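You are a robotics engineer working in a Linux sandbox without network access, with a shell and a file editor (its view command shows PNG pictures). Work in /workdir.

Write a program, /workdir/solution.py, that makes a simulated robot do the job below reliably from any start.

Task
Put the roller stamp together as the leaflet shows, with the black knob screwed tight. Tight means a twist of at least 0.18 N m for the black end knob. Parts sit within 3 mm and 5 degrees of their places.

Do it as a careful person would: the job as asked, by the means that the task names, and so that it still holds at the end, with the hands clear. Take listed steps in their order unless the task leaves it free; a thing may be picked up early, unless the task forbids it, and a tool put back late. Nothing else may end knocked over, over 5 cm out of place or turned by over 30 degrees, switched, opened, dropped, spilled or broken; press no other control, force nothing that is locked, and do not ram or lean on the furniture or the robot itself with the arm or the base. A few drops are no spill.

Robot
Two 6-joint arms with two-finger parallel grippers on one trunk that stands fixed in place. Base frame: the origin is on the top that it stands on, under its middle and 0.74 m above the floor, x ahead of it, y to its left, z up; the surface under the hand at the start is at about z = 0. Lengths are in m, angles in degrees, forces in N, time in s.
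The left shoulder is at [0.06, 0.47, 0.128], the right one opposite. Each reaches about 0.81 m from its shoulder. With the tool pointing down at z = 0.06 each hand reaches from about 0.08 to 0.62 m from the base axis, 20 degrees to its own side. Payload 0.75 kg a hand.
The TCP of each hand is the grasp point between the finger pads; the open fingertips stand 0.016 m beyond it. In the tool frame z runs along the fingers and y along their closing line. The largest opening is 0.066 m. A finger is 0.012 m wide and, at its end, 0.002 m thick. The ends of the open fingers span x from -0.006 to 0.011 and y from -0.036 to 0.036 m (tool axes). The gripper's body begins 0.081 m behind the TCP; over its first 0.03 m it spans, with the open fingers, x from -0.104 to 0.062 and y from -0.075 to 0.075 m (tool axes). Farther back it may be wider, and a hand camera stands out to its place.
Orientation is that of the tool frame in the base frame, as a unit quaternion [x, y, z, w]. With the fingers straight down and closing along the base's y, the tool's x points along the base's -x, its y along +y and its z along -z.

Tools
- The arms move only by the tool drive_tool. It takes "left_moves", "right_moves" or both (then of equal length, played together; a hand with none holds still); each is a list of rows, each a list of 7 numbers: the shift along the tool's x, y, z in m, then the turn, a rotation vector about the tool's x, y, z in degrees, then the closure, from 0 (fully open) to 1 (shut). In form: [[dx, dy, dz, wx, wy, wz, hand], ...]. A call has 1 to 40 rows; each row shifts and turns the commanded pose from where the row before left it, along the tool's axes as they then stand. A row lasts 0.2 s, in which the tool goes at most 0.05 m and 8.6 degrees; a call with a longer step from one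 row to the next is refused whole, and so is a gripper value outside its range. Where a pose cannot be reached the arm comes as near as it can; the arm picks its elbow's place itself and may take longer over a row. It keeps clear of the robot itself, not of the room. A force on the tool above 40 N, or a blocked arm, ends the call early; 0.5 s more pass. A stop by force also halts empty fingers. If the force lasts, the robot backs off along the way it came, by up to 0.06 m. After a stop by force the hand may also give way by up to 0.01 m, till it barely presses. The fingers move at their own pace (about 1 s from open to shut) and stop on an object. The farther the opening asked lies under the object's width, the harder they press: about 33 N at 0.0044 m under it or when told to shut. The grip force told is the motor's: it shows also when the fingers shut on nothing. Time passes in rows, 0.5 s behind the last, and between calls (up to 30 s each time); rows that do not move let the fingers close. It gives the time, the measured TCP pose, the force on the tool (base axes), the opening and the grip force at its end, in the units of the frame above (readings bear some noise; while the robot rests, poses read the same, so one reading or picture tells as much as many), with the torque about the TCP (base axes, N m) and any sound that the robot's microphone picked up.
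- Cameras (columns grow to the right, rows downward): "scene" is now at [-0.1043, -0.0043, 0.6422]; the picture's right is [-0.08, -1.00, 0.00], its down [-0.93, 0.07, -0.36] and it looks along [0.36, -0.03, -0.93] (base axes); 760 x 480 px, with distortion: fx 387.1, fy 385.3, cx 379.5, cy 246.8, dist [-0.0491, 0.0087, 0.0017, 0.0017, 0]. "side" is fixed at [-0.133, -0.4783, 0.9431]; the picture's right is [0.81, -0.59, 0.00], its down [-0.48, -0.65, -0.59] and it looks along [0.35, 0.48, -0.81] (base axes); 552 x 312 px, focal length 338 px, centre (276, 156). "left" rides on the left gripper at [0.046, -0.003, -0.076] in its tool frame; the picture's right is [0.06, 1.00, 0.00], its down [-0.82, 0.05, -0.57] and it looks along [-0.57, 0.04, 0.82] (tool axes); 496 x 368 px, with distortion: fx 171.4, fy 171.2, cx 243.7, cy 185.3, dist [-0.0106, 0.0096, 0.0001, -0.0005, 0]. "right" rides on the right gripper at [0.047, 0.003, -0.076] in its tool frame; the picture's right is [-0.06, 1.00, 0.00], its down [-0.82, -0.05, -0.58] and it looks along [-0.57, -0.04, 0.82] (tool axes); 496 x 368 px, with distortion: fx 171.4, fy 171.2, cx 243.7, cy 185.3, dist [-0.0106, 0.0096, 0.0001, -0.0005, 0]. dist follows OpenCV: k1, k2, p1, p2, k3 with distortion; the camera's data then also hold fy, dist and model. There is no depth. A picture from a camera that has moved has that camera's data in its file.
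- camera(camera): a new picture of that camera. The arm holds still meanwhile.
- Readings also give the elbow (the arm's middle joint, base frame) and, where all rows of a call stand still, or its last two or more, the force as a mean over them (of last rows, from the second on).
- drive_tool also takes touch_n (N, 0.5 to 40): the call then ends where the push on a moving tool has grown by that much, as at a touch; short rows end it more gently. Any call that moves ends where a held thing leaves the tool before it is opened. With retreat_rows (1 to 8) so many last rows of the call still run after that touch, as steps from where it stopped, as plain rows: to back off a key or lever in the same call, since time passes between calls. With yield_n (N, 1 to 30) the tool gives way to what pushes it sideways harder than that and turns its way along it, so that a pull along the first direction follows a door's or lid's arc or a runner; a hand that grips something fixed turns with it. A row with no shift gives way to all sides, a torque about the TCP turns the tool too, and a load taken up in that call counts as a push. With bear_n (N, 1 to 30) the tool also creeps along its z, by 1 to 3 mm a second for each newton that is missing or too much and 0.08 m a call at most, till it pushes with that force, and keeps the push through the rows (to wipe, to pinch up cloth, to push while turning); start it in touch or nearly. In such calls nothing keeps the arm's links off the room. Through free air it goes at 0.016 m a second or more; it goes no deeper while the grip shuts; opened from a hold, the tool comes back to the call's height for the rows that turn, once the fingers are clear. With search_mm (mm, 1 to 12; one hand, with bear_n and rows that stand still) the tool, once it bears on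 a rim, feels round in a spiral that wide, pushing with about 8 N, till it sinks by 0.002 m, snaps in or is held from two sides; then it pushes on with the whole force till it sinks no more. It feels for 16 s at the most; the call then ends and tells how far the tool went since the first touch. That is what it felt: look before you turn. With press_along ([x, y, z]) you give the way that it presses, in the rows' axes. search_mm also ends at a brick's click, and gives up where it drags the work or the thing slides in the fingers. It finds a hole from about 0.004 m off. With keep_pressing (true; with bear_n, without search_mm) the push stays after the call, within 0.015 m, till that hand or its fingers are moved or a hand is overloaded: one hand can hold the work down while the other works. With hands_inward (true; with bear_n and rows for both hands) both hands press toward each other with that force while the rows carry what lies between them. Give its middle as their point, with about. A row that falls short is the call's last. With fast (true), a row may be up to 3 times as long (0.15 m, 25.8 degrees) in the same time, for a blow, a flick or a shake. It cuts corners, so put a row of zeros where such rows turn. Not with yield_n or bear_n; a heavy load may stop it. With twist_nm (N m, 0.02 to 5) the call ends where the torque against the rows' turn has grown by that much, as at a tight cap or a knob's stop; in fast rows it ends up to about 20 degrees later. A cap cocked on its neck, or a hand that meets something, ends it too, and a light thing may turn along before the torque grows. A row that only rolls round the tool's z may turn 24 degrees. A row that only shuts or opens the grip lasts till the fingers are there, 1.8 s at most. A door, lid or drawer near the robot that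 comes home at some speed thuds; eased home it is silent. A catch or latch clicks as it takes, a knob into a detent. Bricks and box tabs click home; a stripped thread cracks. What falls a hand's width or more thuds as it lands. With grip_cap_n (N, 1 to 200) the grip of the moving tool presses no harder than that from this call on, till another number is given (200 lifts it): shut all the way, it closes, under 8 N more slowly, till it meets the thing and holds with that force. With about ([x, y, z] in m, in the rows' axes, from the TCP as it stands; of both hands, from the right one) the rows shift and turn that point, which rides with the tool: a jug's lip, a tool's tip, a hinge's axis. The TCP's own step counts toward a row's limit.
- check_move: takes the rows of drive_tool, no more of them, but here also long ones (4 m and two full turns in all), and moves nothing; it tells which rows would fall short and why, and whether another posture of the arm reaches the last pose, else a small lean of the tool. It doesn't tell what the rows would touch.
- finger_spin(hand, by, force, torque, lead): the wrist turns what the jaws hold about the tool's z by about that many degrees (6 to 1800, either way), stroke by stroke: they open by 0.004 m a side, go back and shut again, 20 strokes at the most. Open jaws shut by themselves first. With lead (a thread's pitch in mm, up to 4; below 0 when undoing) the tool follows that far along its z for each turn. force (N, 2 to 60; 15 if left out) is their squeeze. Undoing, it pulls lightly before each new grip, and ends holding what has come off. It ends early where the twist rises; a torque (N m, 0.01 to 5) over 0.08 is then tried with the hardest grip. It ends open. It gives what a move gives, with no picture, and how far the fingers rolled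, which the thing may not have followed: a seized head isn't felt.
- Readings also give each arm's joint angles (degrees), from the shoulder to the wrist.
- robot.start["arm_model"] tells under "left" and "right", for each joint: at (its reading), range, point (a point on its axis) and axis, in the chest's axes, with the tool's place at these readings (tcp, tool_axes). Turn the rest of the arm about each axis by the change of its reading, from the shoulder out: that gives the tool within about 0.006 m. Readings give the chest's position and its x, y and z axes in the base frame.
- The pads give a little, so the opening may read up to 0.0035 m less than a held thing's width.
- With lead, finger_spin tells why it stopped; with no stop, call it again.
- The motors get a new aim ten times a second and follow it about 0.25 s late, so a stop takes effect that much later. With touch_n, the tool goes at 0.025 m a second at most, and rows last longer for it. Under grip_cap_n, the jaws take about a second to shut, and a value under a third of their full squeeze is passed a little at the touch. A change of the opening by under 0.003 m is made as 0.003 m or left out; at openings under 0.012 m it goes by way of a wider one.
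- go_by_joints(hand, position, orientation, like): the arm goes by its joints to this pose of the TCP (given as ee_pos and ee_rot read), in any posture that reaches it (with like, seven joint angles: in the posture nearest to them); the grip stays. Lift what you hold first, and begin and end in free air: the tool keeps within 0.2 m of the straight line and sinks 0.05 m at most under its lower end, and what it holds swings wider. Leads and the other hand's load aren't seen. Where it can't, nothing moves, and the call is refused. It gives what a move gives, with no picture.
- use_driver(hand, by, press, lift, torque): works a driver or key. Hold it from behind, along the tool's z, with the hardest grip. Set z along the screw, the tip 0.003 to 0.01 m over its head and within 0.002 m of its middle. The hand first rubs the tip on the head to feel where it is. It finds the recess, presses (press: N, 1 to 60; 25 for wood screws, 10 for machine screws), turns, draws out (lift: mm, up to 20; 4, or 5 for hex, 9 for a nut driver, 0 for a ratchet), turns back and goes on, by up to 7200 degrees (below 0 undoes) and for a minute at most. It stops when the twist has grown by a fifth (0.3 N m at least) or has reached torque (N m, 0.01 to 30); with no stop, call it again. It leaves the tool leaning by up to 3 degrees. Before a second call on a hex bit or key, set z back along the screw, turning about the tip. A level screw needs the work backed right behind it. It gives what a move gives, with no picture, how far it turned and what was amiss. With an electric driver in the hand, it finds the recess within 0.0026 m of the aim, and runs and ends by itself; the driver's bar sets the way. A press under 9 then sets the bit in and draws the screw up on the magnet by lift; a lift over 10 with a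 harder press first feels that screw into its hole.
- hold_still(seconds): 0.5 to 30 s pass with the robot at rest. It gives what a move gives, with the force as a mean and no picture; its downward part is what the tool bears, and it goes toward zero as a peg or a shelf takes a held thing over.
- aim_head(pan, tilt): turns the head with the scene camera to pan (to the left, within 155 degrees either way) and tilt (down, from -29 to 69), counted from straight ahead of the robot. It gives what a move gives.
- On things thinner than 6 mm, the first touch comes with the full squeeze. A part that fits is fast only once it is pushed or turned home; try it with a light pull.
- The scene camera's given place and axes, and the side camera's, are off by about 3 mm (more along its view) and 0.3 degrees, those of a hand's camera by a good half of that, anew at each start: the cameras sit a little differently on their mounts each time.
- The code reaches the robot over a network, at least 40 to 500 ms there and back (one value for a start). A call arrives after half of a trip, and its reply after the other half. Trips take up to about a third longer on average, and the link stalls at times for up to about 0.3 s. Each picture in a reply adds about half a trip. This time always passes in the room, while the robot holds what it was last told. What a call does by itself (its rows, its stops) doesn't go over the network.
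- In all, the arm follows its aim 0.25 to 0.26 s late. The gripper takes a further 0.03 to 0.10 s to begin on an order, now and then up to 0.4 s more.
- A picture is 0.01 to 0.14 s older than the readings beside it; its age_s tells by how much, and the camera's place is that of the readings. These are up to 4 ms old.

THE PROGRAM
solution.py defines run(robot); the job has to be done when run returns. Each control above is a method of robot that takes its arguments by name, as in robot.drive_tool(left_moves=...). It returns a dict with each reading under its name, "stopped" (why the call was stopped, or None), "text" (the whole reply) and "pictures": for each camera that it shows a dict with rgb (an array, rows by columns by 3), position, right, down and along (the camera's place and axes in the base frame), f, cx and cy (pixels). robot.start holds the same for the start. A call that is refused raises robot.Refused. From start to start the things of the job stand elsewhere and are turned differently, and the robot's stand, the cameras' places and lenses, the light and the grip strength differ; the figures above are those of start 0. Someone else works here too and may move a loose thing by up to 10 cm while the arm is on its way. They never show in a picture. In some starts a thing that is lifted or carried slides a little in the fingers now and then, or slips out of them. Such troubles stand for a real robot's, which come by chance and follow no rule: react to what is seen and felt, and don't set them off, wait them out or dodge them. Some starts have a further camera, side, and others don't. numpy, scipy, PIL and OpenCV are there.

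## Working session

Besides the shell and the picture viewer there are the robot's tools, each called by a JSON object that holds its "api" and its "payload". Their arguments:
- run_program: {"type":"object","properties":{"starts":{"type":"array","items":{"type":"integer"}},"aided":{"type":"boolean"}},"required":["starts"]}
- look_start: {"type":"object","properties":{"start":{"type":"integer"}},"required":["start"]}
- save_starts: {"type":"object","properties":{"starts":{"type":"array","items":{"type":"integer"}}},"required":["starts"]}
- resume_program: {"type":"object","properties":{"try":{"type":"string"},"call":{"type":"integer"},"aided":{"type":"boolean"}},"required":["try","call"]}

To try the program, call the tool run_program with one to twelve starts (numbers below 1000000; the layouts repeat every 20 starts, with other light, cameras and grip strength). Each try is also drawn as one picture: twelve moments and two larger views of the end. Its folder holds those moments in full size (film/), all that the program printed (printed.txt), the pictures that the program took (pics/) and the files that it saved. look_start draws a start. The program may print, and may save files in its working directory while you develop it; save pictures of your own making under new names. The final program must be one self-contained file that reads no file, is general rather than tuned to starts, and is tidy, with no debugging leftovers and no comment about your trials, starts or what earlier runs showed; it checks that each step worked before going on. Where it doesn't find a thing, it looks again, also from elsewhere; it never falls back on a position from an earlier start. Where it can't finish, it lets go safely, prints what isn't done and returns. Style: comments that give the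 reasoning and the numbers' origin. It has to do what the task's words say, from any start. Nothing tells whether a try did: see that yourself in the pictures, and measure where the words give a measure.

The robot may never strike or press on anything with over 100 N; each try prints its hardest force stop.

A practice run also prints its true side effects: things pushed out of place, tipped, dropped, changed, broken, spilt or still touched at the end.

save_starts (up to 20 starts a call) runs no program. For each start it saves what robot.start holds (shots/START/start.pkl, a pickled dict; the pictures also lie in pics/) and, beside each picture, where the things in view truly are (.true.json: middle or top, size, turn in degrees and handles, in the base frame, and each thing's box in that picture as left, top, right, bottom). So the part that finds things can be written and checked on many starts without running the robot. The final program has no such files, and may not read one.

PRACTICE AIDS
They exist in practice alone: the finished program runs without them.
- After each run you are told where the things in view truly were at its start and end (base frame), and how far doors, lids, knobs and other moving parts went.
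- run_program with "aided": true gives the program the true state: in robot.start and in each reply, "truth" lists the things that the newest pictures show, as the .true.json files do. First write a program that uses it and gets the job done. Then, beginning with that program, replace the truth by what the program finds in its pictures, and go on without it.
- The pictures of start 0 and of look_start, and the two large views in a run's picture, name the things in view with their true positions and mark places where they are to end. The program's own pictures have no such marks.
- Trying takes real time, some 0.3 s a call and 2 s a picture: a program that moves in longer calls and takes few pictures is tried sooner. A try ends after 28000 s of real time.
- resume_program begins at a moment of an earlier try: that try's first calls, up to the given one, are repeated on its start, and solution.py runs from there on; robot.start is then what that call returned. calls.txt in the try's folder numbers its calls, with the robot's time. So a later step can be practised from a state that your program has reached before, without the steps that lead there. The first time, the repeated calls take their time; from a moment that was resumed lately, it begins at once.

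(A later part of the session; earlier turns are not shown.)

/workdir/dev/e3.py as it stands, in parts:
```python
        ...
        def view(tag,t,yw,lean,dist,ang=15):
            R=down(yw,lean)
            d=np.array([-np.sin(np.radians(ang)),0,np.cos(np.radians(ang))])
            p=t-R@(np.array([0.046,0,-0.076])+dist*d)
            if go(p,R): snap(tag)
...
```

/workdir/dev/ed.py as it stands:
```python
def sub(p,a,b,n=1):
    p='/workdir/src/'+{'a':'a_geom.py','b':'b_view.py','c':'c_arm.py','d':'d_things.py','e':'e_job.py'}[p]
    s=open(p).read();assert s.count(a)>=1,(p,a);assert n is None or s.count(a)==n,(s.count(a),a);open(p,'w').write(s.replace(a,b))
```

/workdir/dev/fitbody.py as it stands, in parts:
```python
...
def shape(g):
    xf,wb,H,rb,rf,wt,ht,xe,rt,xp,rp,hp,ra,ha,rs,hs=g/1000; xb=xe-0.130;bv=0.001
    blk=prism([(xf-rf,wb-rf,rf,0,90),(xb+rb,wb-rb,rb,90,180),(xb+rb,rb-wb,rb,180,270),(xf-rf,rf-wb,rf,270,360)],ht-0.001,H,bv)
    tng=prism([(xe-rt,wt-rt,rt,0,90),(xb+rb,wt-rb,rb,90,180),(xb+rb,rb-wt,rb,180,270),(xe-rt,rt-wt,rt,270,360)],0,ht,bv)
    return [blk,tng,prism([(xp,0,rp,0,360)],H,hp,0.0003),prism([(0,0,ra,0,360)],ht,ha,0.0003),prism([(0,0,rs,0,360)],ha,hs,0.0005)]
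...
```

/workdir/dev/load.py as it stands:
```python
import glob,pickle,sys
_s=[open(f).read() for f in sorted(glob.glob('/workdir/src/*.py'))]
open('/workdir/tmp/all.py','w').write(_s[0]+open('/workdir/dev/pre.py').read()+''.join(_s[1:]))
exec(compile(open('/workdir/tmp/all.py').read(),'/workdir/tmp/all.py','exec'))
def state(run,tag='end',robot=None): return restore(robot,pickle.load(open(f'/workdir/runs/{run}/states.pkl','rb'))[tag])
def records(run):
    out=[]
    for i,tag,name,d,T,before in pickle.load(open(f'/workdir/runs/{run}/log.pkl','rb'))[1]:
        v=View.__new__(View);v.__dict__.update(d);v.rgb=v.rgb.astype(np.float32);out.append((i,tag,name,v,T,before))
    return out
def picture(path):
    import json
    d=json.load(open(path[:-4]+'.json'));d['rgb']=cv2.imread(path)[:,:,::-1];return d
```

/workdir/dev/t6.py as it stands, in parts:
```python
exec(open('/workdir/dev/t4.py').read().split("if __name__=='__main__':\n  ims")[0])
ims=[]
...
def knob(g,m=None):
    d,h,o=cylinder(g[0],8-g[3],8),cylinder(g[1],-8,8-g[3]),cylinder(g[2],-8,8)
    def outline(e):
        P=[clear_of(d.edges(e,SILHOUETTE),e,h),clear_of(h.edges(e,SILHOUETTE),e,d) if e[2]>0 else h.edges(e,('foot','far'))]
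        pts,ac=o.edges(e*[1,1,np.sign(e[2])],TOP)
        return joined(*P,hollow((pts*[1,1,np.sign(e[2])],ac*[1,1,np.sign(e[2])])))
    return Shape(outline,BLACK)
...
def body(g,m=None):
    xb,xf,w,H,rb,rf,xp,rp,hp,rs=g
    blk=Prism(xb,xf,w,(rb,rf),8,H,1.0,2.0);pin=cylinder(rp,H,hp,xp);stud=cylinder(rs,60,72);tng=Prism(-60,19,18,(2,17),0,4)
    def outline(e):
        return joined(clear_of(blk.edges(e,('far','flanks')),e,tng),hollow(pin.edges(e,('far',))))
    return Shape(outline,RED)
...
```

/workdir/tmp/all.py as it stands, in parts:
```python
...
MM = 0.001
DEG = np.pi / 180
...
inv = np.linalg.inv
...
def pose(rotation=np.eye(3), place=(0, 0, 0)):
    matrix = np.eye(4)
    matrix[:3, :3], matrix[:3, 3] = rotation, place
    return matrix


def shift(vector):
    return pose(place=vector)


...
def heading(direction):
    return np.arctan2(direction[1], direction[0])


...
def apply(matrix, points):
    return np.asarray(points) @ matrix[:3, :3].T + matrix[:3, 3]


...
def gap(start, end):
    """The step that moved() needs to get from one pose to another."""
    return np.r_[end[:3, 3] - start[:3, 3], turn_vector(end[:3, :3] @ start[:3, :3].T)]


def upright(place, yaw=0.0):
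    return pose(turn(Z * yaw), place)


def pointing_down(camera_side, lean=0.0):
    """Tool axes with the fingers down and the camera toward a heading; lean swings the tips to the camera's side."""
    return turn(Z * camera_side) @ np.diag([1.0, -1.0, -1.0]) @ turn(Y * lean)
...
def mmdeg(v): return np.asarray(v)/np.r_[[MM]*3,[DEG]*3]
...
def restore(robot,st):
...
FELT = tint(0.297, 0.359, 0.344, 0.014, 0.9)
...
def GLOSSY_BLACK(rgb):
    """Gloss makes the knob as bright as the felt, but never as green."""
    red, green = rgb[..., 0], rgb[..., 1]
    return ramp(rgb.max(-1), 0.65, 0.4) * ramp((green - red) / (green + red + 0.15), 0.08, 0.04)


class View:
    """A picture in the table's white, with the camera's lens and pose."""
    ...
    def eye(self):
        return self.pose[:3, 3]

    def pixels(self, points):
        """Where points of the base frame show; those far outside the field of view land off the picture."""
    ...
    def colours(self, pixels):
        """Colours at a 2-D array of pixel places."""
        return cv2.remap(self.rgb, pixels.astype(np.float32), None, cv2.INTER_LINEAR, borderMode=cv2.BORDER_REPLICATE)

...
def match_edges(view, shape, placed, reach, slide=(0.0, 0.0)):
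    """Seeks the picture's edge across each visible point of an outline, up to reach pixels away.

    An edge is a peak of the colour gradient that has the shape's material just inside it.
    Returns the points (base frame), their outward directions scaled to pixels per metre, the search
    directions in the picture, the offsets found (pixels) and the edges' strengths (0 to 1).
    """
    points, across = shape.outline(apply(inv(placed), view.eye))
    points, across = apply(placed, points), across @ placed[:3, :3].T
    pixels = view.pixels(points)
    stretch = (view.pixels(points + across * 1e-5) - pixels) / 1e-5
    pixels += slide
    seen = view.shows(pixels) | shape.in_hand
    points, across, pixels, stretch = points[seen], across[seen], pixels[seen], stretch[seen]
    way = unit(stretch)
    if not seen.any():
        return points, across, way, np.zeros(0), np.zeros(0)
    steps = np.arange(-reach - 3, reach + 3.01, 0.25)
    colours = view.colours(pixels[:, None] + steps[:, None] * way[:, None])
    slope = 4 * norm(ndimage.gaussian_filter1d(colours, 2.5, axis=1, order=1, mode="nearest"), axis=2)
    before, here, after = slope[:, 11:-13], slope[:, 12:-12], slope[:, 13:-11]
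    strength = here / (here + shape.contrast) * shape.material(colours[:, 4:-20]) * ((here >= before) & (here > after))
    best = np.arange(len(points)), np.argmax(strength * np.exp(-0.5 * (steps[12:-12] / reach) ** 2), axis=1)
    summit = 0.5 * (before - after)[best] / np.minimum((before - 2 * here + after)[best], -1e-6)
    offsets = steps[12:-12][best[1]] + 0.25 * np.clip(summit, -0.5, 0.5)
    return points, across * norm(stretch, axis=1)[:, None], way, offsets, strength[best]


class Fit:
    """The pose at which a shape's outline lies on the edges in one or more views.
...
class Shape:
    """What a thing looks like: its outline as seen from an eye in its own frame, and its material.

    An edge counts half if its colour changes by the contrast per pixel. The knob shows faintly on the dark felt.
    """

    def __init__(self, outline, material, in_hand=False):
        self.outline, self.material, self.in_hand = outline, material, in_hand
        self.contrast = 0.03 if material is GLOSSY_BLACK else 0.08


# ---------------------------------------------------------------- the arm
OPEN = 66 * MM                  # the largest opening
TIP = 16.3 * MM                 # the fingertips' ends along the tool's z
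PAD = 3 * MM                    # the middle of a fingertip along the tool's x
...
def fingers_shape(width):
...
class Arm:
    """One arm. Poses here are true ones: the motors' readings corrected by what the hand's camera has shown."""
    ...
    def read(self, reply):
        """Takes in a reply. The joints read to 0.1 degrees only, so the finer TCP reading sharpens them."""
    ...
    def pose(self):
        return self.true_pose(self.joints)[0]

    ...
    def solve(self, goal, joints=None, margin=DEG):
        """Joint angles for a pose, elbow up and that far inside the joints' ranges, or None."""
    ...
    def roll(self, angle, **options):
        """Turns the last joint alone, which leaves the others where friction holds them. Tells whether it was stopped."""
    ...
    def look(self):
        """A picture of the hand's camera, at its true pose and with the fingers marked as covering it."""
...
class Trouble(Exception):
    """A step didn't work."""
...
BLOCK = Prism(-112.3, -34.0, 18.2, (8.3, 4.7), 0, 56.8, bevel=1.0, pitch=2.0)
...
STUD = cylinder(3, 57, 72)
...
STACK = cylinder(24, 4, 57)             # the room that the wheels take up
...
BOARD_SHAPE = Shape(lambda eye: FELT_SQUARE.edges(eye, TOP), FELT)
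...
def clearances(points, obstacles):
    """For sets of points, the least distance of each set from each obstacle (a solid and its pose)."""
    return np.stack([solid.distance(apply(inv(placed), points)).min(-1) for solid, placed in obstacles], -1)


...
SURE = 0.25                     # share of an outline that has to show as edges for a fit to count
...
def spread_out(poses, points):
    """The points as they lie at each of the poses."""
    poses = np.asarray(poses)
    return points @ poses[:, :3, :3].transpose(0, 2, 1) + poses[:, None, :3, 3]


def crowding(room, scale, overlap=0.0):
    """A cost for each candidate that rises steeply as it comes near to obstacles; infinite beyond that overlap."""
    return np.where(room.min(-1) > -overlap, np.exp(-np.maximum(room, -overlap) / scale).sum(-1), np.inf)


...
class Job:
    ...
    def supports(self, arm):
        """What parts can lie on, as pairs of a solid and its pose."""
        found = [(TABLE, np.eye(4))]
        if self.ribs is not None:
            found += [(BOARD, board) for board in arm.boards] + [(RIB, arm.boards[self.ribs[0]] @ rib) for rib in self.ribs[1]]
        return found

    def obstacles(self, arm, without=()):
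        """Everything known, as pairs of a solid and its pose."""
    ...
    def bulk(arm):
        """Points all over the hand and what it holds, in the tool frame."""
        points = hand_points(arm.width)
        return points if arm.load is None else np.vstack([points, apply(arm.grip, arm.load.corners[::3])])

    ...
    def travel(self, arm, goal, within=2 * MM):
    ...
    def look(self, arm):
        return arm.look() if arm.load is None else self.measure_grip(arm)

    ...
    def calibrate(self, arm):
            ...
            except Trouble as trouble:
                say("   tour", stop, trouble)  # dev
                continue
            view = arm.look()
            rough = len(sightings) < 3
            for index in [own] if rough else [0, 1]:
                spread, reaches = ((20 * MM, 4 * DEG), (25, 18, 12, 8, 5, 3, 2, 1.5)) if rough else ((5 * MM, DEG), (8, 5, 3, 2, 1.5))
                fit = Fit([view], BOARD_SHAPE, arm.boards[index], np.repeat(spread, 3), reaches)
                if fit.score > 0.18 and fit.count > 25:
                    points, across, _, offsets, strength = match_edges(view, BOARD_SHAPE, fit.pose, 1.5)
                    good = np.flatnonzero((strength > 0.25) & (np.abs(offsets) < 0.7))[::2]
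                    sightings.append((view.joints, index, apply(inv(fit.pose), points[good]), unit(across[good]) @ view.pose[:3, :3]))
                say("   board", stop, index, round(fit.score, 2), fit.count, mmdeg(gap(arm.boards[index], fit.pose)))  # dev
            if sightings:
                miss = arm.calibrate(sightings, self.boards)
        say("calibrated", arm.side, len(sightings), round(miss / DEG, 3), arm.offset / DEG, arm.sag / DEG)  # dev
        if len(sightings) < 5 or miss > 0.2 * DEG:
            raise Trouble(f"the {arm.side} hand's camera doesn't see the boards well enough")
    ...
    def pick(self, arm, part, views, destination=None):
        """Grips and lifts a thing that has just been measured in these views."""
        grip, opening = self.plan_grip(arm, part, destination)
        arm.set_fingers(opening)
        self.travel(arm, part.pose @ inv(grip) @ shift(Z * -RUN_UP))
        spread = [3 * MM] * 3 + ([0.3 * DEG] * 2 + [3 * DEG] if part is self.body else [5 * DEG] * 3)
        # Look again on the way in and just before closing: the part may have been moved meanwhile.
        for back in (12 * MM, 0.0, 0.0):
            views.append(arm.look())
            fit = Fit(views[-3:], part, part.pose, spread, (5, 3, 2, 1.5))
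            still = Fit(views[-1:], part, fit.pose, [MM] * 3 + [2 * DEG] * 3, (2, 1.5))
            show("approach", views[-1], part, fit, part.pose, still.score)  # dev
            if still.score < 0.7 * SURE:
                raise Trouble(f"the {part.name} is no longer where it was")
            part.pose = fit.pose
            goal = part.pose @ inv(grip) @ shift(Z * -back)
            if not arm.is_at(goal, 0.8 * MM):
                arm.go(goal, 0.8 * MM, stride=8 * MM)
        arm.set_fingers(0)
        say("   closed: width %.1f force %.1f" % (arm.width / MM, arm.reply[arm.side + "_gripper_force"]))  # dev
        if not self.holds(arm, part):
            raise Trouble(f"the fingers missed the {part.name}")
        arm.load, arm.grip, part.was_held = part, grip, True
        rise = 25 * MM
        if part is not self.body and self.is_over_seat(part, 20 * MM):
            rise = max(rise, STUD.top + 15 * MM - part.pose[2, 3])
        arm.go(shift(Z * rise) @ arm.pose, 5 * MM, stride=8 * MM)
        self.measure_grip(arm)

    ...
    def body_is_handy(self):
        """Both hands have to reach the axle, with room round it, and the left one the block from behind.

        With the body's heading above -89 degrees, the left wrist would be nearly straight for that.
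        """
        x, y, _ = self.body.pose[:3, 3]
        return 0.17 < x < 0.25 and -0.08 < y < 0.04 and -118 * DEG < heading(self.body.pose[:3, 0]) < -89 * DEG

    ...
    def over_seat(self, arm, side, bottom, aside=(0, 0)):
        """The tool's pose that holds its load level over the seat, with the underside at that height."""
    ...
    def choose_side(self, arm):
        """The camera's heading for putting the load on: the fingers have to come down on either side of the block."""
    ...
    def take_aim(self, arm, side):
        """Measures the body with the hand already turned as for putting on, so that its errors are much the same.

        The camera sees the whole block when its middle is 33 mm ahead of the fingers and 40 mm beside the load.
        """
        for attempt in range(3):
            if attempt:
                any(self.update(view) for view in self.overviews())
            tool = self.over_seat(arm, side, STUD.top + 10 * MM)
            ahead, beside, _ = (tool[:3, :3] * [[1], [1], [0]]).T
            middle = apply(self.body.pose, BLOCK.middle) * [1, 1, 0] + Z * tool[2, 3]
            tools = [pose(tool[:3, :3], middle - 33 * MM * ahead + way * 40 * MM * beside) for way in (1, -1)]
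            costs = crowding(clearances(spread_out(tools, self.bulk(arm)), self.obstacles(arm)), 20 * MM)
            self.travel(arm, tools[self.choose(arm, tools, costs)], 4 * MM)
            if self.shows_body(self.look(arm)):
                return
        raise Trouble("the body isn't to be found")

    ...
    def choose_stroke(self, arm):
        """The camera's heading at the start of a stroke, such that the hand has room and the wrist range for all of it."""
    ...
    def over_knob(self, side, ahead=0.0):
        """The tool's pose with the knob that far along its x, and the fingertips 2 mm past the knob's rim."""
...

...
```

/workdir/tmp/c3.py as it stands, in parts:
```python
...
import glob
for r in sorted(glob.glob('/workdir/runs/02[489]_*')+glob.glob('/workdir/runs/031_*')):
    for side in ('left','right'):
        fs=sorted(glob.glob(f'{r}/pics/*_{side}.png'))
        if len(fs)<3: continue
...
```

View /workdir/tmp/a.png

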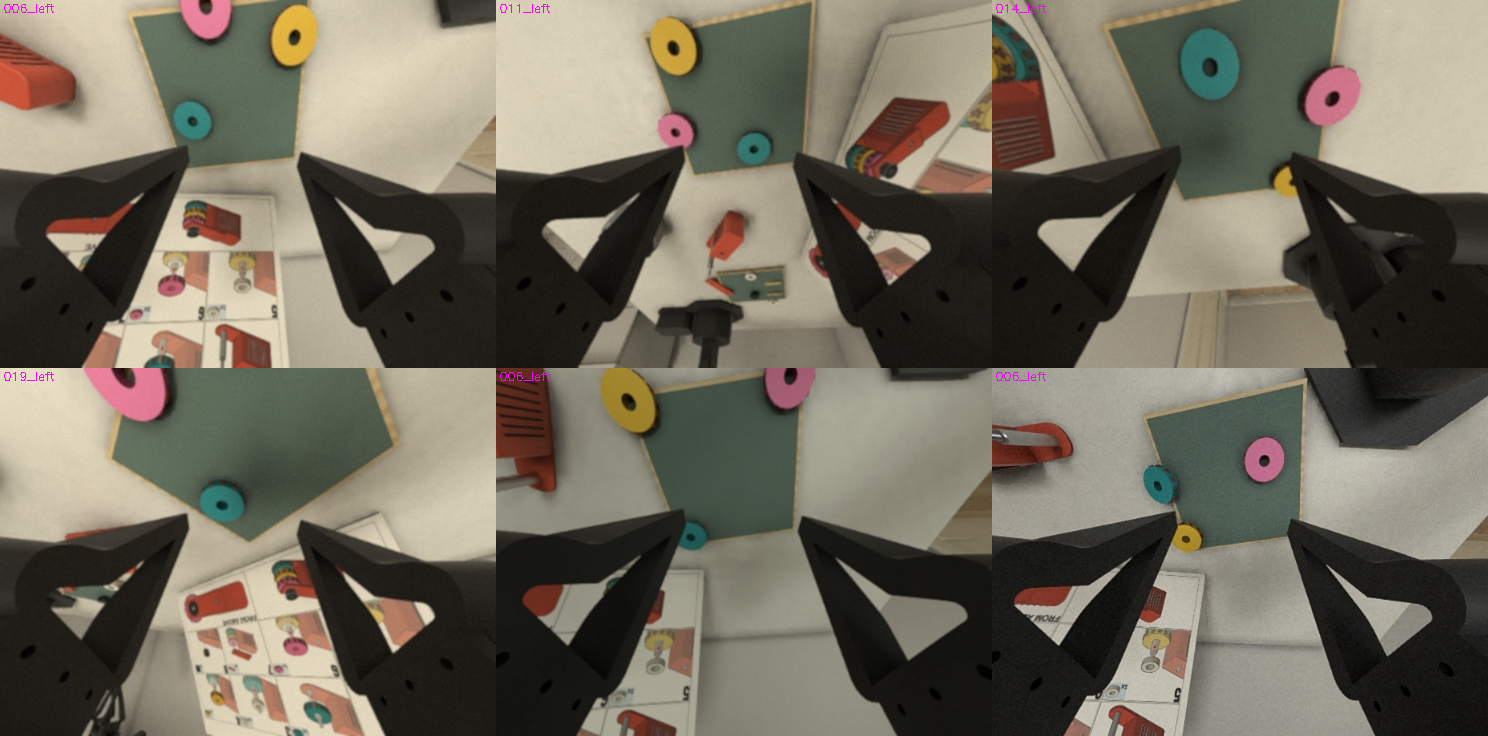

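```bash
cd /workdir; ls shots | tr '\n' ' '; cat > tmp/c4.py <<'EOF'
exec(open('/workdir/dev/load.py').read())
import glob
def blur_of(view,fit,shape):
    points,across,way,offsets,strength=match_edges(view,shape,fit.pose,1.5)
    px=view.pixels(points)+offsets[:,None]*way
    steps=np.arange(-6,6.01,0.25)
    g=view.colours(px[:,None]+steps[:,None]*way[:,None]).mean(-1)
    g=g[strength>0.4]
    rise=g[:,-4:].mean(1)-g[:,:4].mean(1)
    prof=np.median((g-g[:,:4].mean(1,keepdims=True))/rise[:,None],0)
    return 1/(np.sqrt(2*np.pi)*np.max(prof[2:]-prof[:-2])/0.5),len(g)
class R: pass
out=[]
for d in sorted(glob.glob('/workdir/shots/*')):
    r=R();r.start=pickle.load(open(d+'/start.pkl','rb'))
    o=[]
    for side in('left','right'):
        a=Arm(r,side);v=View(r.start['pictures'][side]);v.pose=a.told_mount
        sh=fingers_shape(a.width)
        f=Fit([v],sh,np.eye(4),[2*MM]*3+[0.2*DEG]*3,(12,8,5,3,2,1.5))
        b,n=blur_of(v,f,sh)
        rgb=v.rgb.mean(-1);noise=np.median(np.abs(rgb-cv2.blur(rgb,(3,3)))[rgb>0.8])*1.48
        o+=[b,f.score,noise];out.append(b)
    print(d.split('/')[-1],np.round(o,3).tolist())
print(np.sort(out))
EOF
python tmp/c4.py
```

```text
0 1 10 11 12 13 14 15 16 17 18 19 2 3 4 5 6 7 8 9 0 [0.793, 0.797, 0.003, 0.77, 0.744, 0.007]
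1 [0.763, 0.786, 0.005, 1.043, 0.744, 0.004]
10 [0.766, 0.812, 0.004, 0.866, 0.736, 0.007]
11 [0.582, 0.76, 0.006, 1.111, 0.712, 0.01]
12 [0.5, 0.81, 0.003, 0.764, 0.797, 0.01]
13 [0.803, 0.76, 0.002, 1.065, 0.717, 0.006]
14 [0.5, 0.81, 0.004, 0.848, 0.762, 0.004]
15 [0.632, 0.816, 0.011, 1.116, 0.721, 0.006]
16 [0.895, 0.811, 0.006, 0.531, 0.77, 0.003]
17 [0.655, 0.809, 0.009, 1.036, 0.67, 0.011]
18 [0.951, 0.799, 0.003, 0.762, 0.778, 0.004]
19 [1.092, 0.76, 0.008, 1.021, 0.72, 0.01]
2 [0.608, 0.791, 0.011, 0.556, 0.78, 0.003]
3 [1.057, 0.756, 0.006, 1.088, 0.7, 0.006]
4 [0.682, 0.788, 0.007, 0.627, 0.731, 0.011]
5 [0.568, 0.803, 0.004, 0.505, 0.727, 0.005]
6 [0.683, 0.821, 0.011, 0.93, 0.796, 0.003]
7 [0.978, 0.78, 0.004, 1.169, 0.701, 0.007]
8 [0.858, 0.803, 0.004, 0.609, 0.783, 0.007]
9 [0.593, 0.798, 0.004, 0.97, 0.754, 0.003]
[0.5  0.5  0.5  0.53 0.56 0.57 0.58 0.59 0.61 0.61 0.63 0.63 0.65 0.68 0.68 0.76 0.76 0.76 0.77 0.77 0.79 0.8  0.85 0.86 0.87 0.89 0.93 0.95 0.97 0.98 1.02 1.04 1.04 1.06 1.07 1.09 1.09 1.11 1.12
 1.17]
```

```bash
cd /workdir; cat > tmp/c5.py <<'EOF'
exec(open('/workdir/dev/load.py').read())
import glob,collections,time
def blur(rgb):
    grey=rgb.mean(-1)
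    fine,coarse=(ndimage.gaussian_gradient_magnitude(grey,s) for s in(0.8,2.0))
    crest=(coarse>np.percentile(coarse,97))&(fine>=ndimage.maximum_filter(fine,3)*0.9)
    r=np.median(fine[crest]/coarse[crest])**2
    return np.sqrt(max((4-0.64*r)/(r-1),0))
for r in sorted(glob.glob('/workdir/runs/02[489]_*')+glob.glob('/workdir/runs/031_*')):
    o=r[-12:]
    for side in ('left','right','scene'):
        fs=sorted(glob.glob(f'{r}/pics/*_{side}.png'))
        b=[blur(View(picture(f)).rgb) for f in fs[::max(1,len(fs)//10)]]
        o+=f' {side} {np.median(b):.2f}±{np.std(b):.2f}'
    S=collections.defaultdict(list)
    for l in open(r+'/printed.txt'):
        w=l.split()
        if w and w[0].startswith('[') and 'score' in w:
            i=w.index('score');nm=' '.join(w[2:i]);tag=w[1]
            if tag in('second','approach','knob'): S[nm.split()[-1]].append(float(w[i+1]))
            if tag=='body': S['body'].append(float(w[i+1]))
    print(o,{k:round(float(np.median(v)),2) for k,v in sorted(S.items())})
EOF
python tmp/c5.py
```

```text
s/024_start0 left 0.70±0.02 right 0.66±0.02 scene 0.54±0.00 {'body': 0.46, 'knob': 0.43, 'plate': 0.65, 'spacer': 0.71, 'wheel': 0.59}
/024_start17 left 0.56±0.01 right 0.94±0.03 scene 0.63±0.00 {'body': 0.54, 'knob': 0.37, 'plate': 0.53, 'spacer': 0.53, 'wheel': 0.56}
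s/024_start4 left 0.59±0.02 right 0.55±0.03 scene 0.28±0.02 {'body': 0.48, 'knob': 0.45, 'plate': 0.59, 'spacer': 0.69, 'wheel': 0.62}
s/028_start5 left 0.45±0.01 right 0.33±0.03 scene 0.31±0.03 {'body': 0.51, 'knob': 0.5, 'plate': 0.6, 'spacer': 0.7, 'wheel': 0.65}
s/028_start6 left 0.59±0.02 right 0.84±0.03 scene 0.27±0.00 {'body': 0.51, 'knob': 0.41, 'plate': 0.56, 'spacer': 0.58, 'wheel': 0.66}
/029_start11 left 0.50±0.02 right 1.07±0.02 scene 0.54±0.01 {'body': 0.54, 'knob': 0.54, 'plate': 0.49, 'spacer': 0.61, 'wheel': 0.71}
/029_start14 left 0.33±0.03 right 0.74±0.02 scene 0.24±0.00 {'body': 0.51, 'knob': 0.59, 'plate': 0.53, 'spacer': 0.65, 'wheel': 0.72}
/029_start16 left 0.79±0.01 right 0.35±0.04 scene 0.32±0.00 {'body': 0.55, 'knob': 0.61, 'plate': 0.61, 'spacer': 0.65, 'wheel': 0.63}
/029_start19 left 1.06±0.02 right 0.95±0.02 scene 0.31±0.01 {'body': 0.5, 'knob': 0.56, 'plate': 0.51, 'spacer': 0.56, 'wheel': 0.61}
/031_start15 left 0.51±0.03 right 1.07±0.03 scene 0.34±0.01 {'body': 0.52, 'plate': 0.56, 'spacer': 0.58, 'wheel': 0.68}
/031_start16 left 0.80±0.01 right 0.35±0.03 scene 0.32±0.00 {'body': 0.49, 'knob': 0.64, 'plate': 0.64, 'spacer': 0.67, 'wheel': 0.65}
/031_start18 left 0.89±0.02 right 0.67±0.01 scene 0.60±0.00 {'body': 0.52, 'plate': 0.6, 'spacer': 0.63, 'wheel': 0.58}
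s/031_start2 left 0.49±0.02 right 0.44±0.03 scene 0.59±0.00 {'body': 0.54, 'plate': 0.61, 'spacer': 0.67, 'wheel': 0.7}
s/031_start3 left 1.03±0.02 right 1.05±0.00 scene 0.39±0.00 {}
s/031_start7 left 0.93±0.02 right 1.14±0.02 scene 0.45±0.00 {'body': 0.47, 'plate': 0.56, 'spacer': 0.61, 'wheel': 0.58}
```

```bash
cd /workdir; cat > tmp/c6.py <<'EOF'
exec(open('/workdir/dev/load.py').read())
import glob
def tour_views(run_,side,job):
    arm=job.left if side=='left' else job.right
    out=[]
    for f in sorted(glob.glob(f'/workdir/runs/{run_}/pics/*_{side}.png'))[1:10]:
        v=View(picture(f));off,sag=arm.offset,arm.sag
        arm.offset=arm.sag=np.zeros(6);lim=arm.limits;arm.limits=np.array([[-9]*6,[9]*6])
        q=arm.solve(v.pose@inv(arm.told_mount));arm.offset,arm.sag=off,sag;arm.limits=lim
        if q is None: continue
        class R:
            def camera(s,camera): return dict(pictures={side:picture(f)})
        arm.robot=R();arm.joints=q;arm.width=OPEN
        out.append(arm.look())
    return arm,out
if __name__=='__main__':
  for run_,side in (('031_start7','right'),('029_start11','right'),('029_start19','left'),('031_start2','left'),('028_start5','right')):
    job=state(run_,'step 0');arm,vs=tour_views(run_,side,job)
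    own=job.arms.index(arm)
    v=vs[0]
    fit=Fit([v],BOARD_SHAPE,arm.boards[own],np.repeat((5*MM,DEG),3))
    points,across,way,offsets,strength=match_edges(v,BOARD_SHAPE,fit.pose,1.5)
    px=v.pixels(points);steps=np.arange(-6,4.01,1)
    c=np.median(v.colours(px[:,None]+steps[:,None]*way[:,None]),0)
    print(run_,side,fit.score)
    for s,k in zip(steps,c): print('   ',s,k.round(2),np.round(1000*k/k.sum()).astype(int),'%.2f'%FELT(k[None])[0])
EOF
python tmp/c6.py
```

```text
031_start7 right 0.19473737740040523
    -6.0 [0.43 0.5  0.48] [304 356 340] 0.93
    -5.0 [0.43 0.5  0.48] [304 356 340] 0.93
    -4.0 [0.43 0.5  0.48] [302 357 341] 0.98
    -3.0 [0.43 0.5  0.47] [305 356 338] 0.88
    -2.0 [0.45 0.5  0.46] [318 355 327] 0.25
    -1.0 [0.52 0.54 0.48] [339 349 312] 0.00
    0.0 [0.66 0.63 0.54] [363 343 294] 0.00
    1.0 [0.78 0.72 0.6 ] [370 342 288] 0.00
    2.0 [0.84 0.76 0.64] [375 339 286] 0.00
    3.0 [0.86 0.78 0.66] [374 338 288] 0.00
    4.0 [0.85 0.79 0.69] [366 339 295] 0.00
029_start11 right 0.27296407678931833
    -6.0 [0.44 0.54 0.51] [297 360 343] 1.00
    -5.0 [0.45 0.54 0.52] [298 359 344] 1.00
    -4.0 [0.45 0.54 0.52] [296 360 343] 1.00
    -3.0 [0.45 0.54 0.51] [299 360 341] 0.97
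    -2.0 [0.47 0.53 0.5 ] [311 357 332] 0.57
    -1.0 [0.53 0.57 0.51] [330 354 316] 0.02
    0.0 [0.67 0.65 0.56] [356 348 296] 0.00
    1.0 [0.8  0.75 0.62] [369 344 287] 0.00
    2.0 [0.87 0.8  0.66] [374 343 284] 0.00
    3.0 [0.88 0.81 0.69] [371 341 288] 0.00
    4.0 [0.87 0.82 0.71] [365 340 295] 0.00
029_start19 left 0.3048705262849317
    -6.0 [0.44 0.53 0.5 ] [298 362 341] 0.95
    -5.0 [0.43 0.53 0.49] [299 361 340] 0.94
    -4.0 [0.44 0.52 0.49] [300 360 340] 0.95
    -3.0 [0.44 0.52 0.48] [303 362 336] 0.81
    -2.0 [0.46 0.52 0.47] [314 360 326] 0.30
    -1.0 [0.53 0.56 0.49] [333 357 309] 0.00
    0.0 [0.67 0.66 0.55] [356 353 292] 0.00
    1.0 [0.8  0.76 0.64] [364 346 290] 0.00
    2.0 [0.86 0.8  0.69] [363 342 295] 0.00
    3.0 [0.85 0.81 0.73] [357 338 306] 0.00
    4.0 [0.84 0.82 0.77] [347 337 316] 0.00
031_start2 left 0.4779543982487717
    -6.0 [0.44 0.53 0.5 ] [298 361 342] 0.98
    -5.0 [0.44 0.53 0.5 ] [298 361 341] 0.96
    -4.0 [0.44 0.53 0.5 ] [299 361 339] 0.93
    -3.0 [0.44 0.53 0.5 ] [300 359 341] 0.97
    -2.0 [0.44 0.52 0.48] [307 360 333] 0.68
    -1.0 [0.48 0.53 0.47] [327 359 314] 0.02
    0.0 [0.7  0.68 0.59] [354 347 299] 0.00
    1.0 [0.9  0.84 0.72] [367 342 291] 0.00
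    2.0 [0.93 0.85 0.71] [375 341 284] 0.00
    3.0 [0.92 0.84 0.73] [371 338 292] 0.00
    4.0 [0.88 0.84 0.76] [356 338 306] 0.00
028_start5 right 0.504164848558796
    -6.0 [0.41 0.5  0.47] [299 359 342] 0.99
    -5.0 [0.41 0.5  0.47] [299 358 343] 1.00
    -4.0 [0.41 0.5  0.48] [298 358 344] 1.00
    -3.0 [0.42 0.5  0.47] [300 358 342] 1.00
    -2.0 [0.41 0.48 0.45] [310 357 333] 0.60
    -1.0 [0.43 0.47 0.41] [328 359 313] 0.02
    0.0 [0.62 0.6  0.5 ] [361 348 292] 0.00
    1.0 [0.81 0.73 0.61] [377 338 284] 0.00
    2.0 [0.8  0.73 0.61] [373 340 287] 0.00
    3.0 [0.78 0.73 0.63] [364 340 295] 0.00
    4.0 [0.77 0.72 0.67] [356 335 309] 0.00
```

```bash
cd /workdir; cat > tmp/e1.py <<'EOF'
exec(open('/workdir/dev/ed.py').read())
sub('b','''    strength = here / (here + shape.contrast) * shape.material(colours[:, 4:-20]) * ((here >= before) & (here > after))
''','''    inside = np.roll(colours, 4 * shape.inset, axis=1)[:, 12:-12]
    strength = here / (here + shape.contrast) * shape.material(inside) * ((here >= before) & (here > after))
''')
sub('b','''    An edge counts half if its colour changes by the contrast per pixel. The knob shows faintly on the dark felt.
    """
''','''    An edge counts half if its colour changes by the contrast per pixel. The knob shows faintly on the dark felt.
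    The material is sampled inset pixels inside the edge: a soft lens smears the wood's colour far into the pale-toned felt.
    """
''')
sub('b','''        self.contrast = 0.03 if material is GLOSSY_BLACK else 0.08
''','''        self.contrast = 0.03 if material is GLOSSY_BLACK else 0.08
        self.inset = 3 if material is FELT else 2
''')
EOF
python tmp/e1.py; cat > tmp/c7.py <<'EOF'
__name__='x'
exec(open('/workdir/tmp/c6.py').read())
for run_,side in (('031_start3','left'),('031_start7','right'),('031_start7','left'),('029_start11','right'),('029_start19','left'),('029_start19','right'),('031_start2','left'),('028_start5','right'),('029_start14','left')):
    job=state(run_,'end');arm,vs=tour_views(run_,side,job)
    own=job.arms.index(arm)
    for inset in (2,3):
        BOARD_SHAPE.inset=inset
        F=[Fit([v],BOARD_SHAPE,arm.boards[own],np.repeat((5*MM,DEG),3)) for v in vs]
        print(run_,side,inset,np.round([f.score for f in F],2),'shift',np.mean([np.abs(mmdeg(gap(arm.boards[own],f.pose))) for f in F],0))
EOF
python tmp/c7.py
```

```text
031_start3 left 2 [0.23 0.22 0.15 0.13 0.17 0.17 0.   0.16 0.2 ] shift [0.48 0.37 0.36 0.08 0.2  0.15]
031_start3 left 3 [0.51 0.49 0.4  0.44 0.44 0.46 0.   0.42 0.43] shift [0.48 0.34 0.37 0.12 0.32 0.15]
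031_start7 right 2 [0.19 0.16 0.17 0.19 0.23 0.1  0.   0.23 0.17] shift [0.28 0.43 0.45 0.16 0.03 0.07]
031_start7 right 3 [0.42 0.39 0.42 0.42 0.42 0.31 0.   0.56 0.38] shift [0.28 0.41 0.41 0.22 0.09 0.09]
031_start7 left 2 [0.3  0.26 0.24 0.23 0.27 0.18 0.   0.13 0.2 ] shift [0.22 0.27 0.27 0.12 0.05 0.02]
031_start7 left 3 [0.51 0.49 0.45 0.5  0.49 0.41 0.   0.32 0.42] shift [0.22 0.27 0.26 0.13 0.05 0.03]
029_start11 right 2 [0.27 0.23 0.25 0.28 0.27 0.17 0.   0.2  0.22] shift [0.23 0.19 0.22 0.08 0.07 0.04]
029_start11 right 3 [0.47 0.46 0.48 0.52 0.49 0.4  0.   0.54 0.45] shift [0.26 0.16 0.22 0.12 0.09 0.05]
029_start19 left 2 [0.3  0.26 0.25 0.21 0.31 0.29 0.   0.32 0.25] shift [0.14 0.28 0.33 0.09 0.03 0.05]
029_start19 left 3 [0.54 0.55 0.52 0.48 0.54 0.57 0.   0.63 0.44] shift [0.15 0.26 0.32 0.09 0.05 0.07]
029_start19 right 2 [0.24 0.18 0.19 0.21 0.28 0.15 0.01 0.16 0.18] shift [0.49 0.36 0.22 0.11 0.17 0.07]
029_start19 right 3 [0.47 0.42 0.43 0.45 0.51 0.36 0.02 0.49 0.37] shift [0.65 0.49 0.3  0.15 0.19 0.07]
031_start2 left 2 [0.48 0.44 0.51 0.41 0.55 0.43 0.   0.31 0.34] shift [0.1  0.17 0.23 0.15 0.07 0.04]
031_start2 left 3 [0.6  0.58 0.64 0.58 0.67 0.53 0.   0.41 0.45] shift [0.11 0.2  0.24 0.16 0.08 0.05]
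028_start5 right 2 [0.5  0.49 0.51 0.57 0.58 0.51 0.   0.46 0.54] shift [0.11 0.22 0.26 0.05 0.25 0.04]
028_start5 right 3 [0.58 0.58 0.6  0.68 0.64 0.6  0.   0.55 0.63] shift [0.12 0.22 0.26 0.06 0.25 0.05]
029_start14 left 2 [0.49 0.56 0.45 0.44 0.48 0.53 0.   0.66 0.52] shift [0.15 0.13 0.11 0.09 0.1  0.03]
029_start14 left 3 [0.62 0.63 0.58 0.56 0.61 0.66 0.   0.77 0.59] shift [0.15 0.14 0.1  0.09 0.11 0.03]
```

```bash
cd /workdir; cat > tmp/e2.py <<'EOF'
exec(open('/workdir/dev/ed.py').read())
sub('e','''        The camera sees the whole block when its middle is 33 mm ahead of the fingers and 40 mm beside the load.
''','''        The camera sees the whole block when its middle is 33 mm ahead of the fingers and 40 mm beside the load.
        If the arm doesn't reach that far, less will do: a finger then hides the block's one end.
''')
sub('e','''            tools = [pose(tool[:3, :3], middle - 33 * MM * ahead + way * 40 * MM * beside) for way in (1, -1)]
            costs = crowding(clearances(spread_out(tools, self.bulk(arm)), self.obstacles(arm)), 20 * MM)
''','''            leads = np.repeat([33, 18, 3, -12], 2) * MM
            tools = [pose(tool[:3, :3], middle - lead * ahead + (-1) ** i * 40 * MM * beside) for i, lead in enumerate(leads)]
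            costs = crowding(clearances(spread_out(tools, self.bulk(arm)), self.obstacles(arm)), 20 * MM) - leads / (15 * MM)
''')
sub('e','''                if fit.score > 0.18 and fit.count > 25:
''','''                if fit.score > SURE and fit.count > 25:
''')
EOF
python tmp/e2.py; cat > tmp/c8.py <<'EOF'
exec(open('/workdir/dev/load.py').read())
say=lambda *a,**k:None
import itertools,collections
rng=np.random.default_rng(int(sys.argv[1]))
runs=['031_start18','031_start15','031_start2','031_start7','031_start16','029_start19','029_start11','029_start14','028_start5','028_start6','024_start0','024_start4','024_start17']
S={r:pickle.load(open(f'/workdir/runs/{r}/states.pkl','rb'))['step 0'] for r in runs}
class Done(Exception): pass
def fake_go(arm):
    def go(goal,within=0,stride=0):
        q=arm.solve(goal)
        if q is None: raise Trouble('cannot reach')
        arm.joints=q
    return go
for trial in range(int(sys.argv[2])):
    r=runs[rng.integers(len(runs))];job=restore(None,copy.deepcopy(S[r]))
    for a in job.arms:
        a.limits[0,4]=6*DEG;a.go=fake_go(a);a.offset=np.r_[rng.normal(0,0.6,3),rng.normal(0,2.5,3)]*DEG
    while True:
        job.body.pose=upright((rng.uniform(0.17,0.25),rng.uniform(-0.08,0.04),0),rng.uniform(-118,-89)*DEG)
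        if job.body_is_handy() and clearances(apply(job.body.pose,np.vstack([BLOCK.corners,STACK.corners])),job.supports(job.left)[1:]).min()>5*MM: break
    parts=list(job.loose)
    for p in parts: p.pose=None
    job.shows_body=lambda v:True;job.look=lambda a:None
    for k in (0,1,4,5,6):
      for arm in job.arms:
        part=parts[k];job.fitted=parts[:k];job.loose=parts[k:]
        for a in job.arms: a.joints=a.solve(pose(pointing_down(np.pi), a.base + [0.3, 0, 0.22]));a.load=None;a.width=OPEN
        slant=rng.choice([0,0,0,7.5,-7.5,15,-15])*DEG
        arm.load=part;arm.width=part.width;arm.grip=shift([PAD,0,TIP-part.reaches[0]])@inv(pose(pointing_down(0,slant),part.waist))
        stage='side';side=None
        try:
            side=job.choose_side(arm);stage='aim'
            job.take_aim(arm,side);stage='travel'
            job.travel(arm,job.over_seat(arm,side,STUD.top+10*MM));stage='down'
            arm.go(job.over_seat(arm,side,part.seat[2,3]-part.half_height))
        except Trouble as t:
            print(r,'body',(job.body.pose[:2,3]/MM).round(),round(heading(job.body.pose[:3,0])/DEG),arm.side,part.name,'slant',round(slant/DEG),stage,None if side is None else round(side/DEG),t)
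    # tighten
    job.fitted=parts;job.loose=[];job.knob.pose=job.body.pose@job.knob.seat
    for a in job.arms: a.joints=a.solve(pose(pointing_down(np.pi), a.base + [0.3, 0, 0.22]));a.load=None;a.width=OPEN
    try:
        stage='steady';h=job.left;h.width=56*MM
        grip = pose(pointing_down(0, 45 * DEG), [-95 * MM, 0, 42 * MM]) @ shift([-PAD, 0, -TIP])
        job.travel(h, job.body.pose @ grip @ shift(Z * -40 * MM), 3 * MM);h.go(job.body.pose@grip);h.width=36*MM
        if h.solve(job.body.pose@grip,margin=4*DEG) is None: raise Trouble('tight margin %s'%(h.joints/DEG))
        stage='stroke';arm=job.right;arm.width=36*MM
        side=job.choose_stroke(arm);stage='to knob'
        job.travel(arm, shift(Z * 20 * MM) @ job.over_knob(side), 3 * MM)
    except Trouble as t:
        print(r,'body',(job.body.pose[:2,3]/MM).round(),round(heading(job.body.pose[:3,0])/DEG),stage,t)
EOF
(timeout 550 python tmp/c8.py 1 60 > tmp/o1.txt 2>&1 &  timeout 550 python tmp/c8.py 2 60 > tmp/o2.txt 2>&1; wait); cat tmp/o1.txt tmp/o2.txt | wc -l; cat tmp/o1.txt tmp/o2.txt | cut -c1-150 | sort -k6,6 -k7,7 | head -70
```

```text
84
024_start17 body [229. -39.] -108 left first spacer slant 15 travel 180 the left hand has no free way to [ 0.23 -0.05  0.1 ]
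024_start4 body [249. -31.] -109 left first spacer slant 15 travel 180 the left hand has no free way to [ 0.25 -0.04  0.1 ]
028_start6 body [248. -39.] -99 left first spacer slant 15 travel 156 the left hand has no free way to [ 0.24 -0.04  0.1 ]
029_start14 body [188. -69.] -92 left first spacer slant 7 travel 180 the left hand has no free way to [ 0.19 -0.07  0.1 ]
024_start17 body [173. -69.] -112 left teal wheel slant 15 travel 156 the left hand has no free way to [ 0.17 -0.07  0.1 ]
024_start17 body [200. -68.] -102 left teal wheel slant 7 travel 180 the left hand has no free way to [ 0.2  -0.07  0.1 ]
024_start4 body [223. -35.] -97 left teal wheel slant 15 travel 180 the left hand has no free way to [ 0.22 -0.04  0.1 ]
029_start14 body [188. -69.] -92 left teal wheel slant 7 travel 180 the left hand has no free way to [ 0.19 -0.07  0.1 ]
029_start14 body [224. -55.] -111 left teal wheel slant 15 travel 156 the left hand has no free way to [ 0.22 -0.06  0.1 ]
031_start16 body [211. -44.] -113 left teal wheel slant 15 travel 180 the left hand has no free way to [ 0.21 -0.05  0.1 ]
031_start7 body [171. -62.] -112 left teal wheel slant 15 travel 168 the left hand has no free way to [ 0.17 -0.07  0.1 ]
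024_start0 body [223.  11.] -110 right first spacer slant -7 aim 168 the right hand finds no room near [0.27 0.03 0.1 ]
028_start5 body [172.   1.] -91 right first spacer slant -15 aim 180 the right hand finds no room near [0.21 0.04 0.1 ]
028_start5 body [180.  30.] -99 right first spacer slant 0 aim 192 the right hand finds no room near [0.23 0.07 0.1 ]
029_start19 body [203.  24.] -112 right first spacer slant -7 aim 168 the right hand finds no room near [0.24 0.04 0.1 ]
029_start19 body [244.  32.] -101 right first spacer slant 0 aim 180 the right hand finds no room near [0.29 0.06 0.1 ]
031_start15 body [207.  21.] -105 right first spacer slant 0 aim 192 the right hand finds no room near [0.26 0.06 0.1 ]
031_start18 body [222.  30.] -108 right first spacer slant 0 aim 192 the right hand finds no room near [0.28 0.06 0.1 ]
031_start7 body [200.  24.] -109 right first spacer slant -7 aim 168 the right hand finds no room near [0.24 0.04 0.1 ]
024_start0 body [199. -15.] -101 right knob slant -15 aim 192 the right hand finds no room near [0.25 0.03 0.1 ]
024_start0 body [203. -25.] -112 right knob slant -15 aim 168 the right hand finds no room near [ 0.25 -0.01  0.1 ]
024_start0 body [221.  16.] -106 right knob slant -15 aim 192 the right hand finds no room near [0.28 0.05 0.1 ]
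024_start4 body [215.  19.] -110 right knob slant 0 aim 168 the right hand finds no room near [0.26 0.04 0.1 ]
024_start4 body [239. -28.] -110 right knob slant -15 aim 192 the right hand finds no room near [0.3 0.  0.1]
028_start6 body [248. -39.] -99 right knob slant -15 aim 180 the right hand finds no room near [ 0.29 -0.    0.1 ]
029_start11 body [205.  17.] -111 right knob slant -15 aim 168 the right hand finds no room near [0.25 0.04 0.1 ]
029_start19 body [244.  32.] -101 right knob slant 0 aim 180 the right hand finds no room near [0.29 0.06 0.1 ]
031_start15 body [174.  -5.] -104 right knob slant -15 aim 168 the right hand finds no room near [0.21 0.02 0.1 ]
031_start15 body [207.  21.] -105 right knob slant -7 aim 192 the right hand finds no room near [0.26 0.06 0.1 ]
031_start15 body [216.  40.] -109 right knob slant 0 aim 192 the right hand finds no room near [0.28 0.07 0.1 ]
031_start16 body [185.  17.] -97 right knob slant -15 aim 192 the right hand finds no room near [0.24 0.06 0.1 ]
031_start16 body [238.  -3.] -106 right knob slant -15 aim 192 the right hand finds no room near [0.3  0.03 0.1 ]
031_start18 body [222.  30.] -108 right knob slant 0 aim 192 the right hand finds no room near [0.28 0.06 0.1 ]
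031_start7 body [243.   3.] -103 right knob slant -15 aim 192 the right hand finds no room near [0.3  0.04 0.1 ]
024_start0 body [199. -15.] -101 right pink wheel slant -15 aim 192 the right hand finds no room near [0.25 0.03 0.1 ]
024_start0 body [203. -25.] -112 right pink wheel slant -15 aim 168 the right hand finds no room near [ 0.25 -0.01  0.1 ]
024_start4 body [215.  19.] -110 right pink wheel slant -7 aim 168 the right hand finds no room near [0.26 0.04 0.1 ]
024_start4 body [239. -28.] -110 right pink wheel slant -15 aim 192 the right hand finds no room near [0.3 0.  0.1]
028_start5 body [180.  30.] -99 right pink wheel slant 0 aim 192 the right hand finds no room near [0.23 0.07 0.1 ]
029_start11 body [233. -44.] -105 right pink wheel slant -15 aim 192 the right hand finds no room near [ 0.29 -0.01  0.1 ]
029_start19 body [244.  32.] -101 right pink wheel slant 0 aim 180 the right hand finds no room near [0.29 0.06 0.1 ]
031_start15 body [174.  -5.] -104 right pink wheel slant -15 aim 168 the right hand finds no room near [0.21 0.02 0.1 ]
031_start15 body [207.  21.] -105 right pink wheel slant 0 aim 192 the right hand finds no room near [0.26 0.06 0.1 ]
031_start16 body [238.  -3.] -106 right pink wheel slant -15 aim 192 the right hand finds no room near [0.3  0.03 0.1 ]
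031_start18 body [194.  -8.] -103 right pink wheel slant -15 aim 192 the right hand finds no room near [0.25 0.03 0.1 ]
031_start18 body [249.  39.] -110 right pink wheel slant 0 aim 168 the right hand finds no room near [0.29 0.06 0.1 ]
024_start0 body [178.  33.] -96 right side plate slant 0 aim 0 the right hand finds no room near [0.15 0.14 0.1 ]
024_start0 body [181.   2.] -99 right side plate slant 15 aim 0 the right hand finds no room near [0.16 0.11 0.1 ]
024_start0 body [199. -15.] -101 right side plate slant 15 aim 0 the right hand finds no room near [0.18 0.1  0.1 ]
024_start0 body [221.  16.] -106 right side plate slant 0 aim 0 the right hand finds no room near [0.21 0.13 0.1 ]
024_start0 body [223.  11.] -110 right side plate slant 7 aim 0 the right hand finds no room near [0.22 0.12 0.1 ]
024_start4 body [215.  19.] -110 right side plate slant 0 aim 0 the right hand finds no room near [0.21 0.13 0.1 ]
028_start5 body [180.  30.] -99 right side plate slant 7 aim 0 the right hand finds no room near [0.16 0.14 0.1 ]
028_start5 body [200. -29.] -99 right side plate slant 15 aim 0 the right hand finds no room near [0.18 0.08 0.1 ]
028_start6 body [208.  28.] -105 right side plate slant 0 aim 0 the right hand finds no room near [0.2  0.14 0.1 ]
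028_start6 body [220. -10.] -116 right side plate slant 15 side None the right hand finds no room near [0.23 0.02 0.07]
028_start6 body [248. -39.] -99 right side plate slant -15 aim 180 the right hand finds no room near [ 0.29 -0.    0.1 ]
029_start11 body [205.  17.] -111 right side plate slant 15 side None the right hand finds no room near [0.22 0.05 0.07]
029_start11 body [222.  -9.] -108 right side plate slant 7 aim 0 the right hand finds no room near [0.21 0.1  0.1 ]
029_start11 body [248.  -6.] -109 right side plate slant 15 side None the right hand finds no room near [0.26 0.03 0.07]
029_start14 body [195. -37.] -102 right side plate slant 15 aim 0 the right hand finds no room near [0.18 0.07 0.1 ]
029_start19 body [203.  24.] -112 right side plate slant 0 aim 0 the right hand finds no room near [0.21 0.14 0.1 ]
029_start19 body [234. -31.] -103 right side plate slant 15 aim 0 the right hand finds no room near [0.22 0.08 0.1 ]
031_start15 body [182. -12.] -103 right side plate slant 15 aim 0 the right hand finds no room near [0.17 0.1  0.1 ]
031_start15 body [216.  40.] -109 right side plate slant 0 aim 0 the right hand finds no room near [0.21 0.15 0.1 ]
031_start16 body [211. -44.] -113 right side plate slant 15 aim 0 the right hand finds no room near [0.21 0.07 0.1 ]
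031_start16 body [233.  30.] -99 right side plate slant 0 aim 0 the right hand finds no room near [0.21 0.14 0.1 ]
031_start16 body [238.  -3.] -106 right side plate slant 7 aim 0 the right hand finds no room near [0.23 0.11 0.1 ]
031_start18 body [216.  17.] -110 right side plate slant 0 aim 0 the right hand finds no room near [0.21 0.13 0.1 ]
031_start18 body [225. -24.] -109 right side plate slant 15 aim 0 the right hand finds no room near [0.22 0.09 0.1 ]
```

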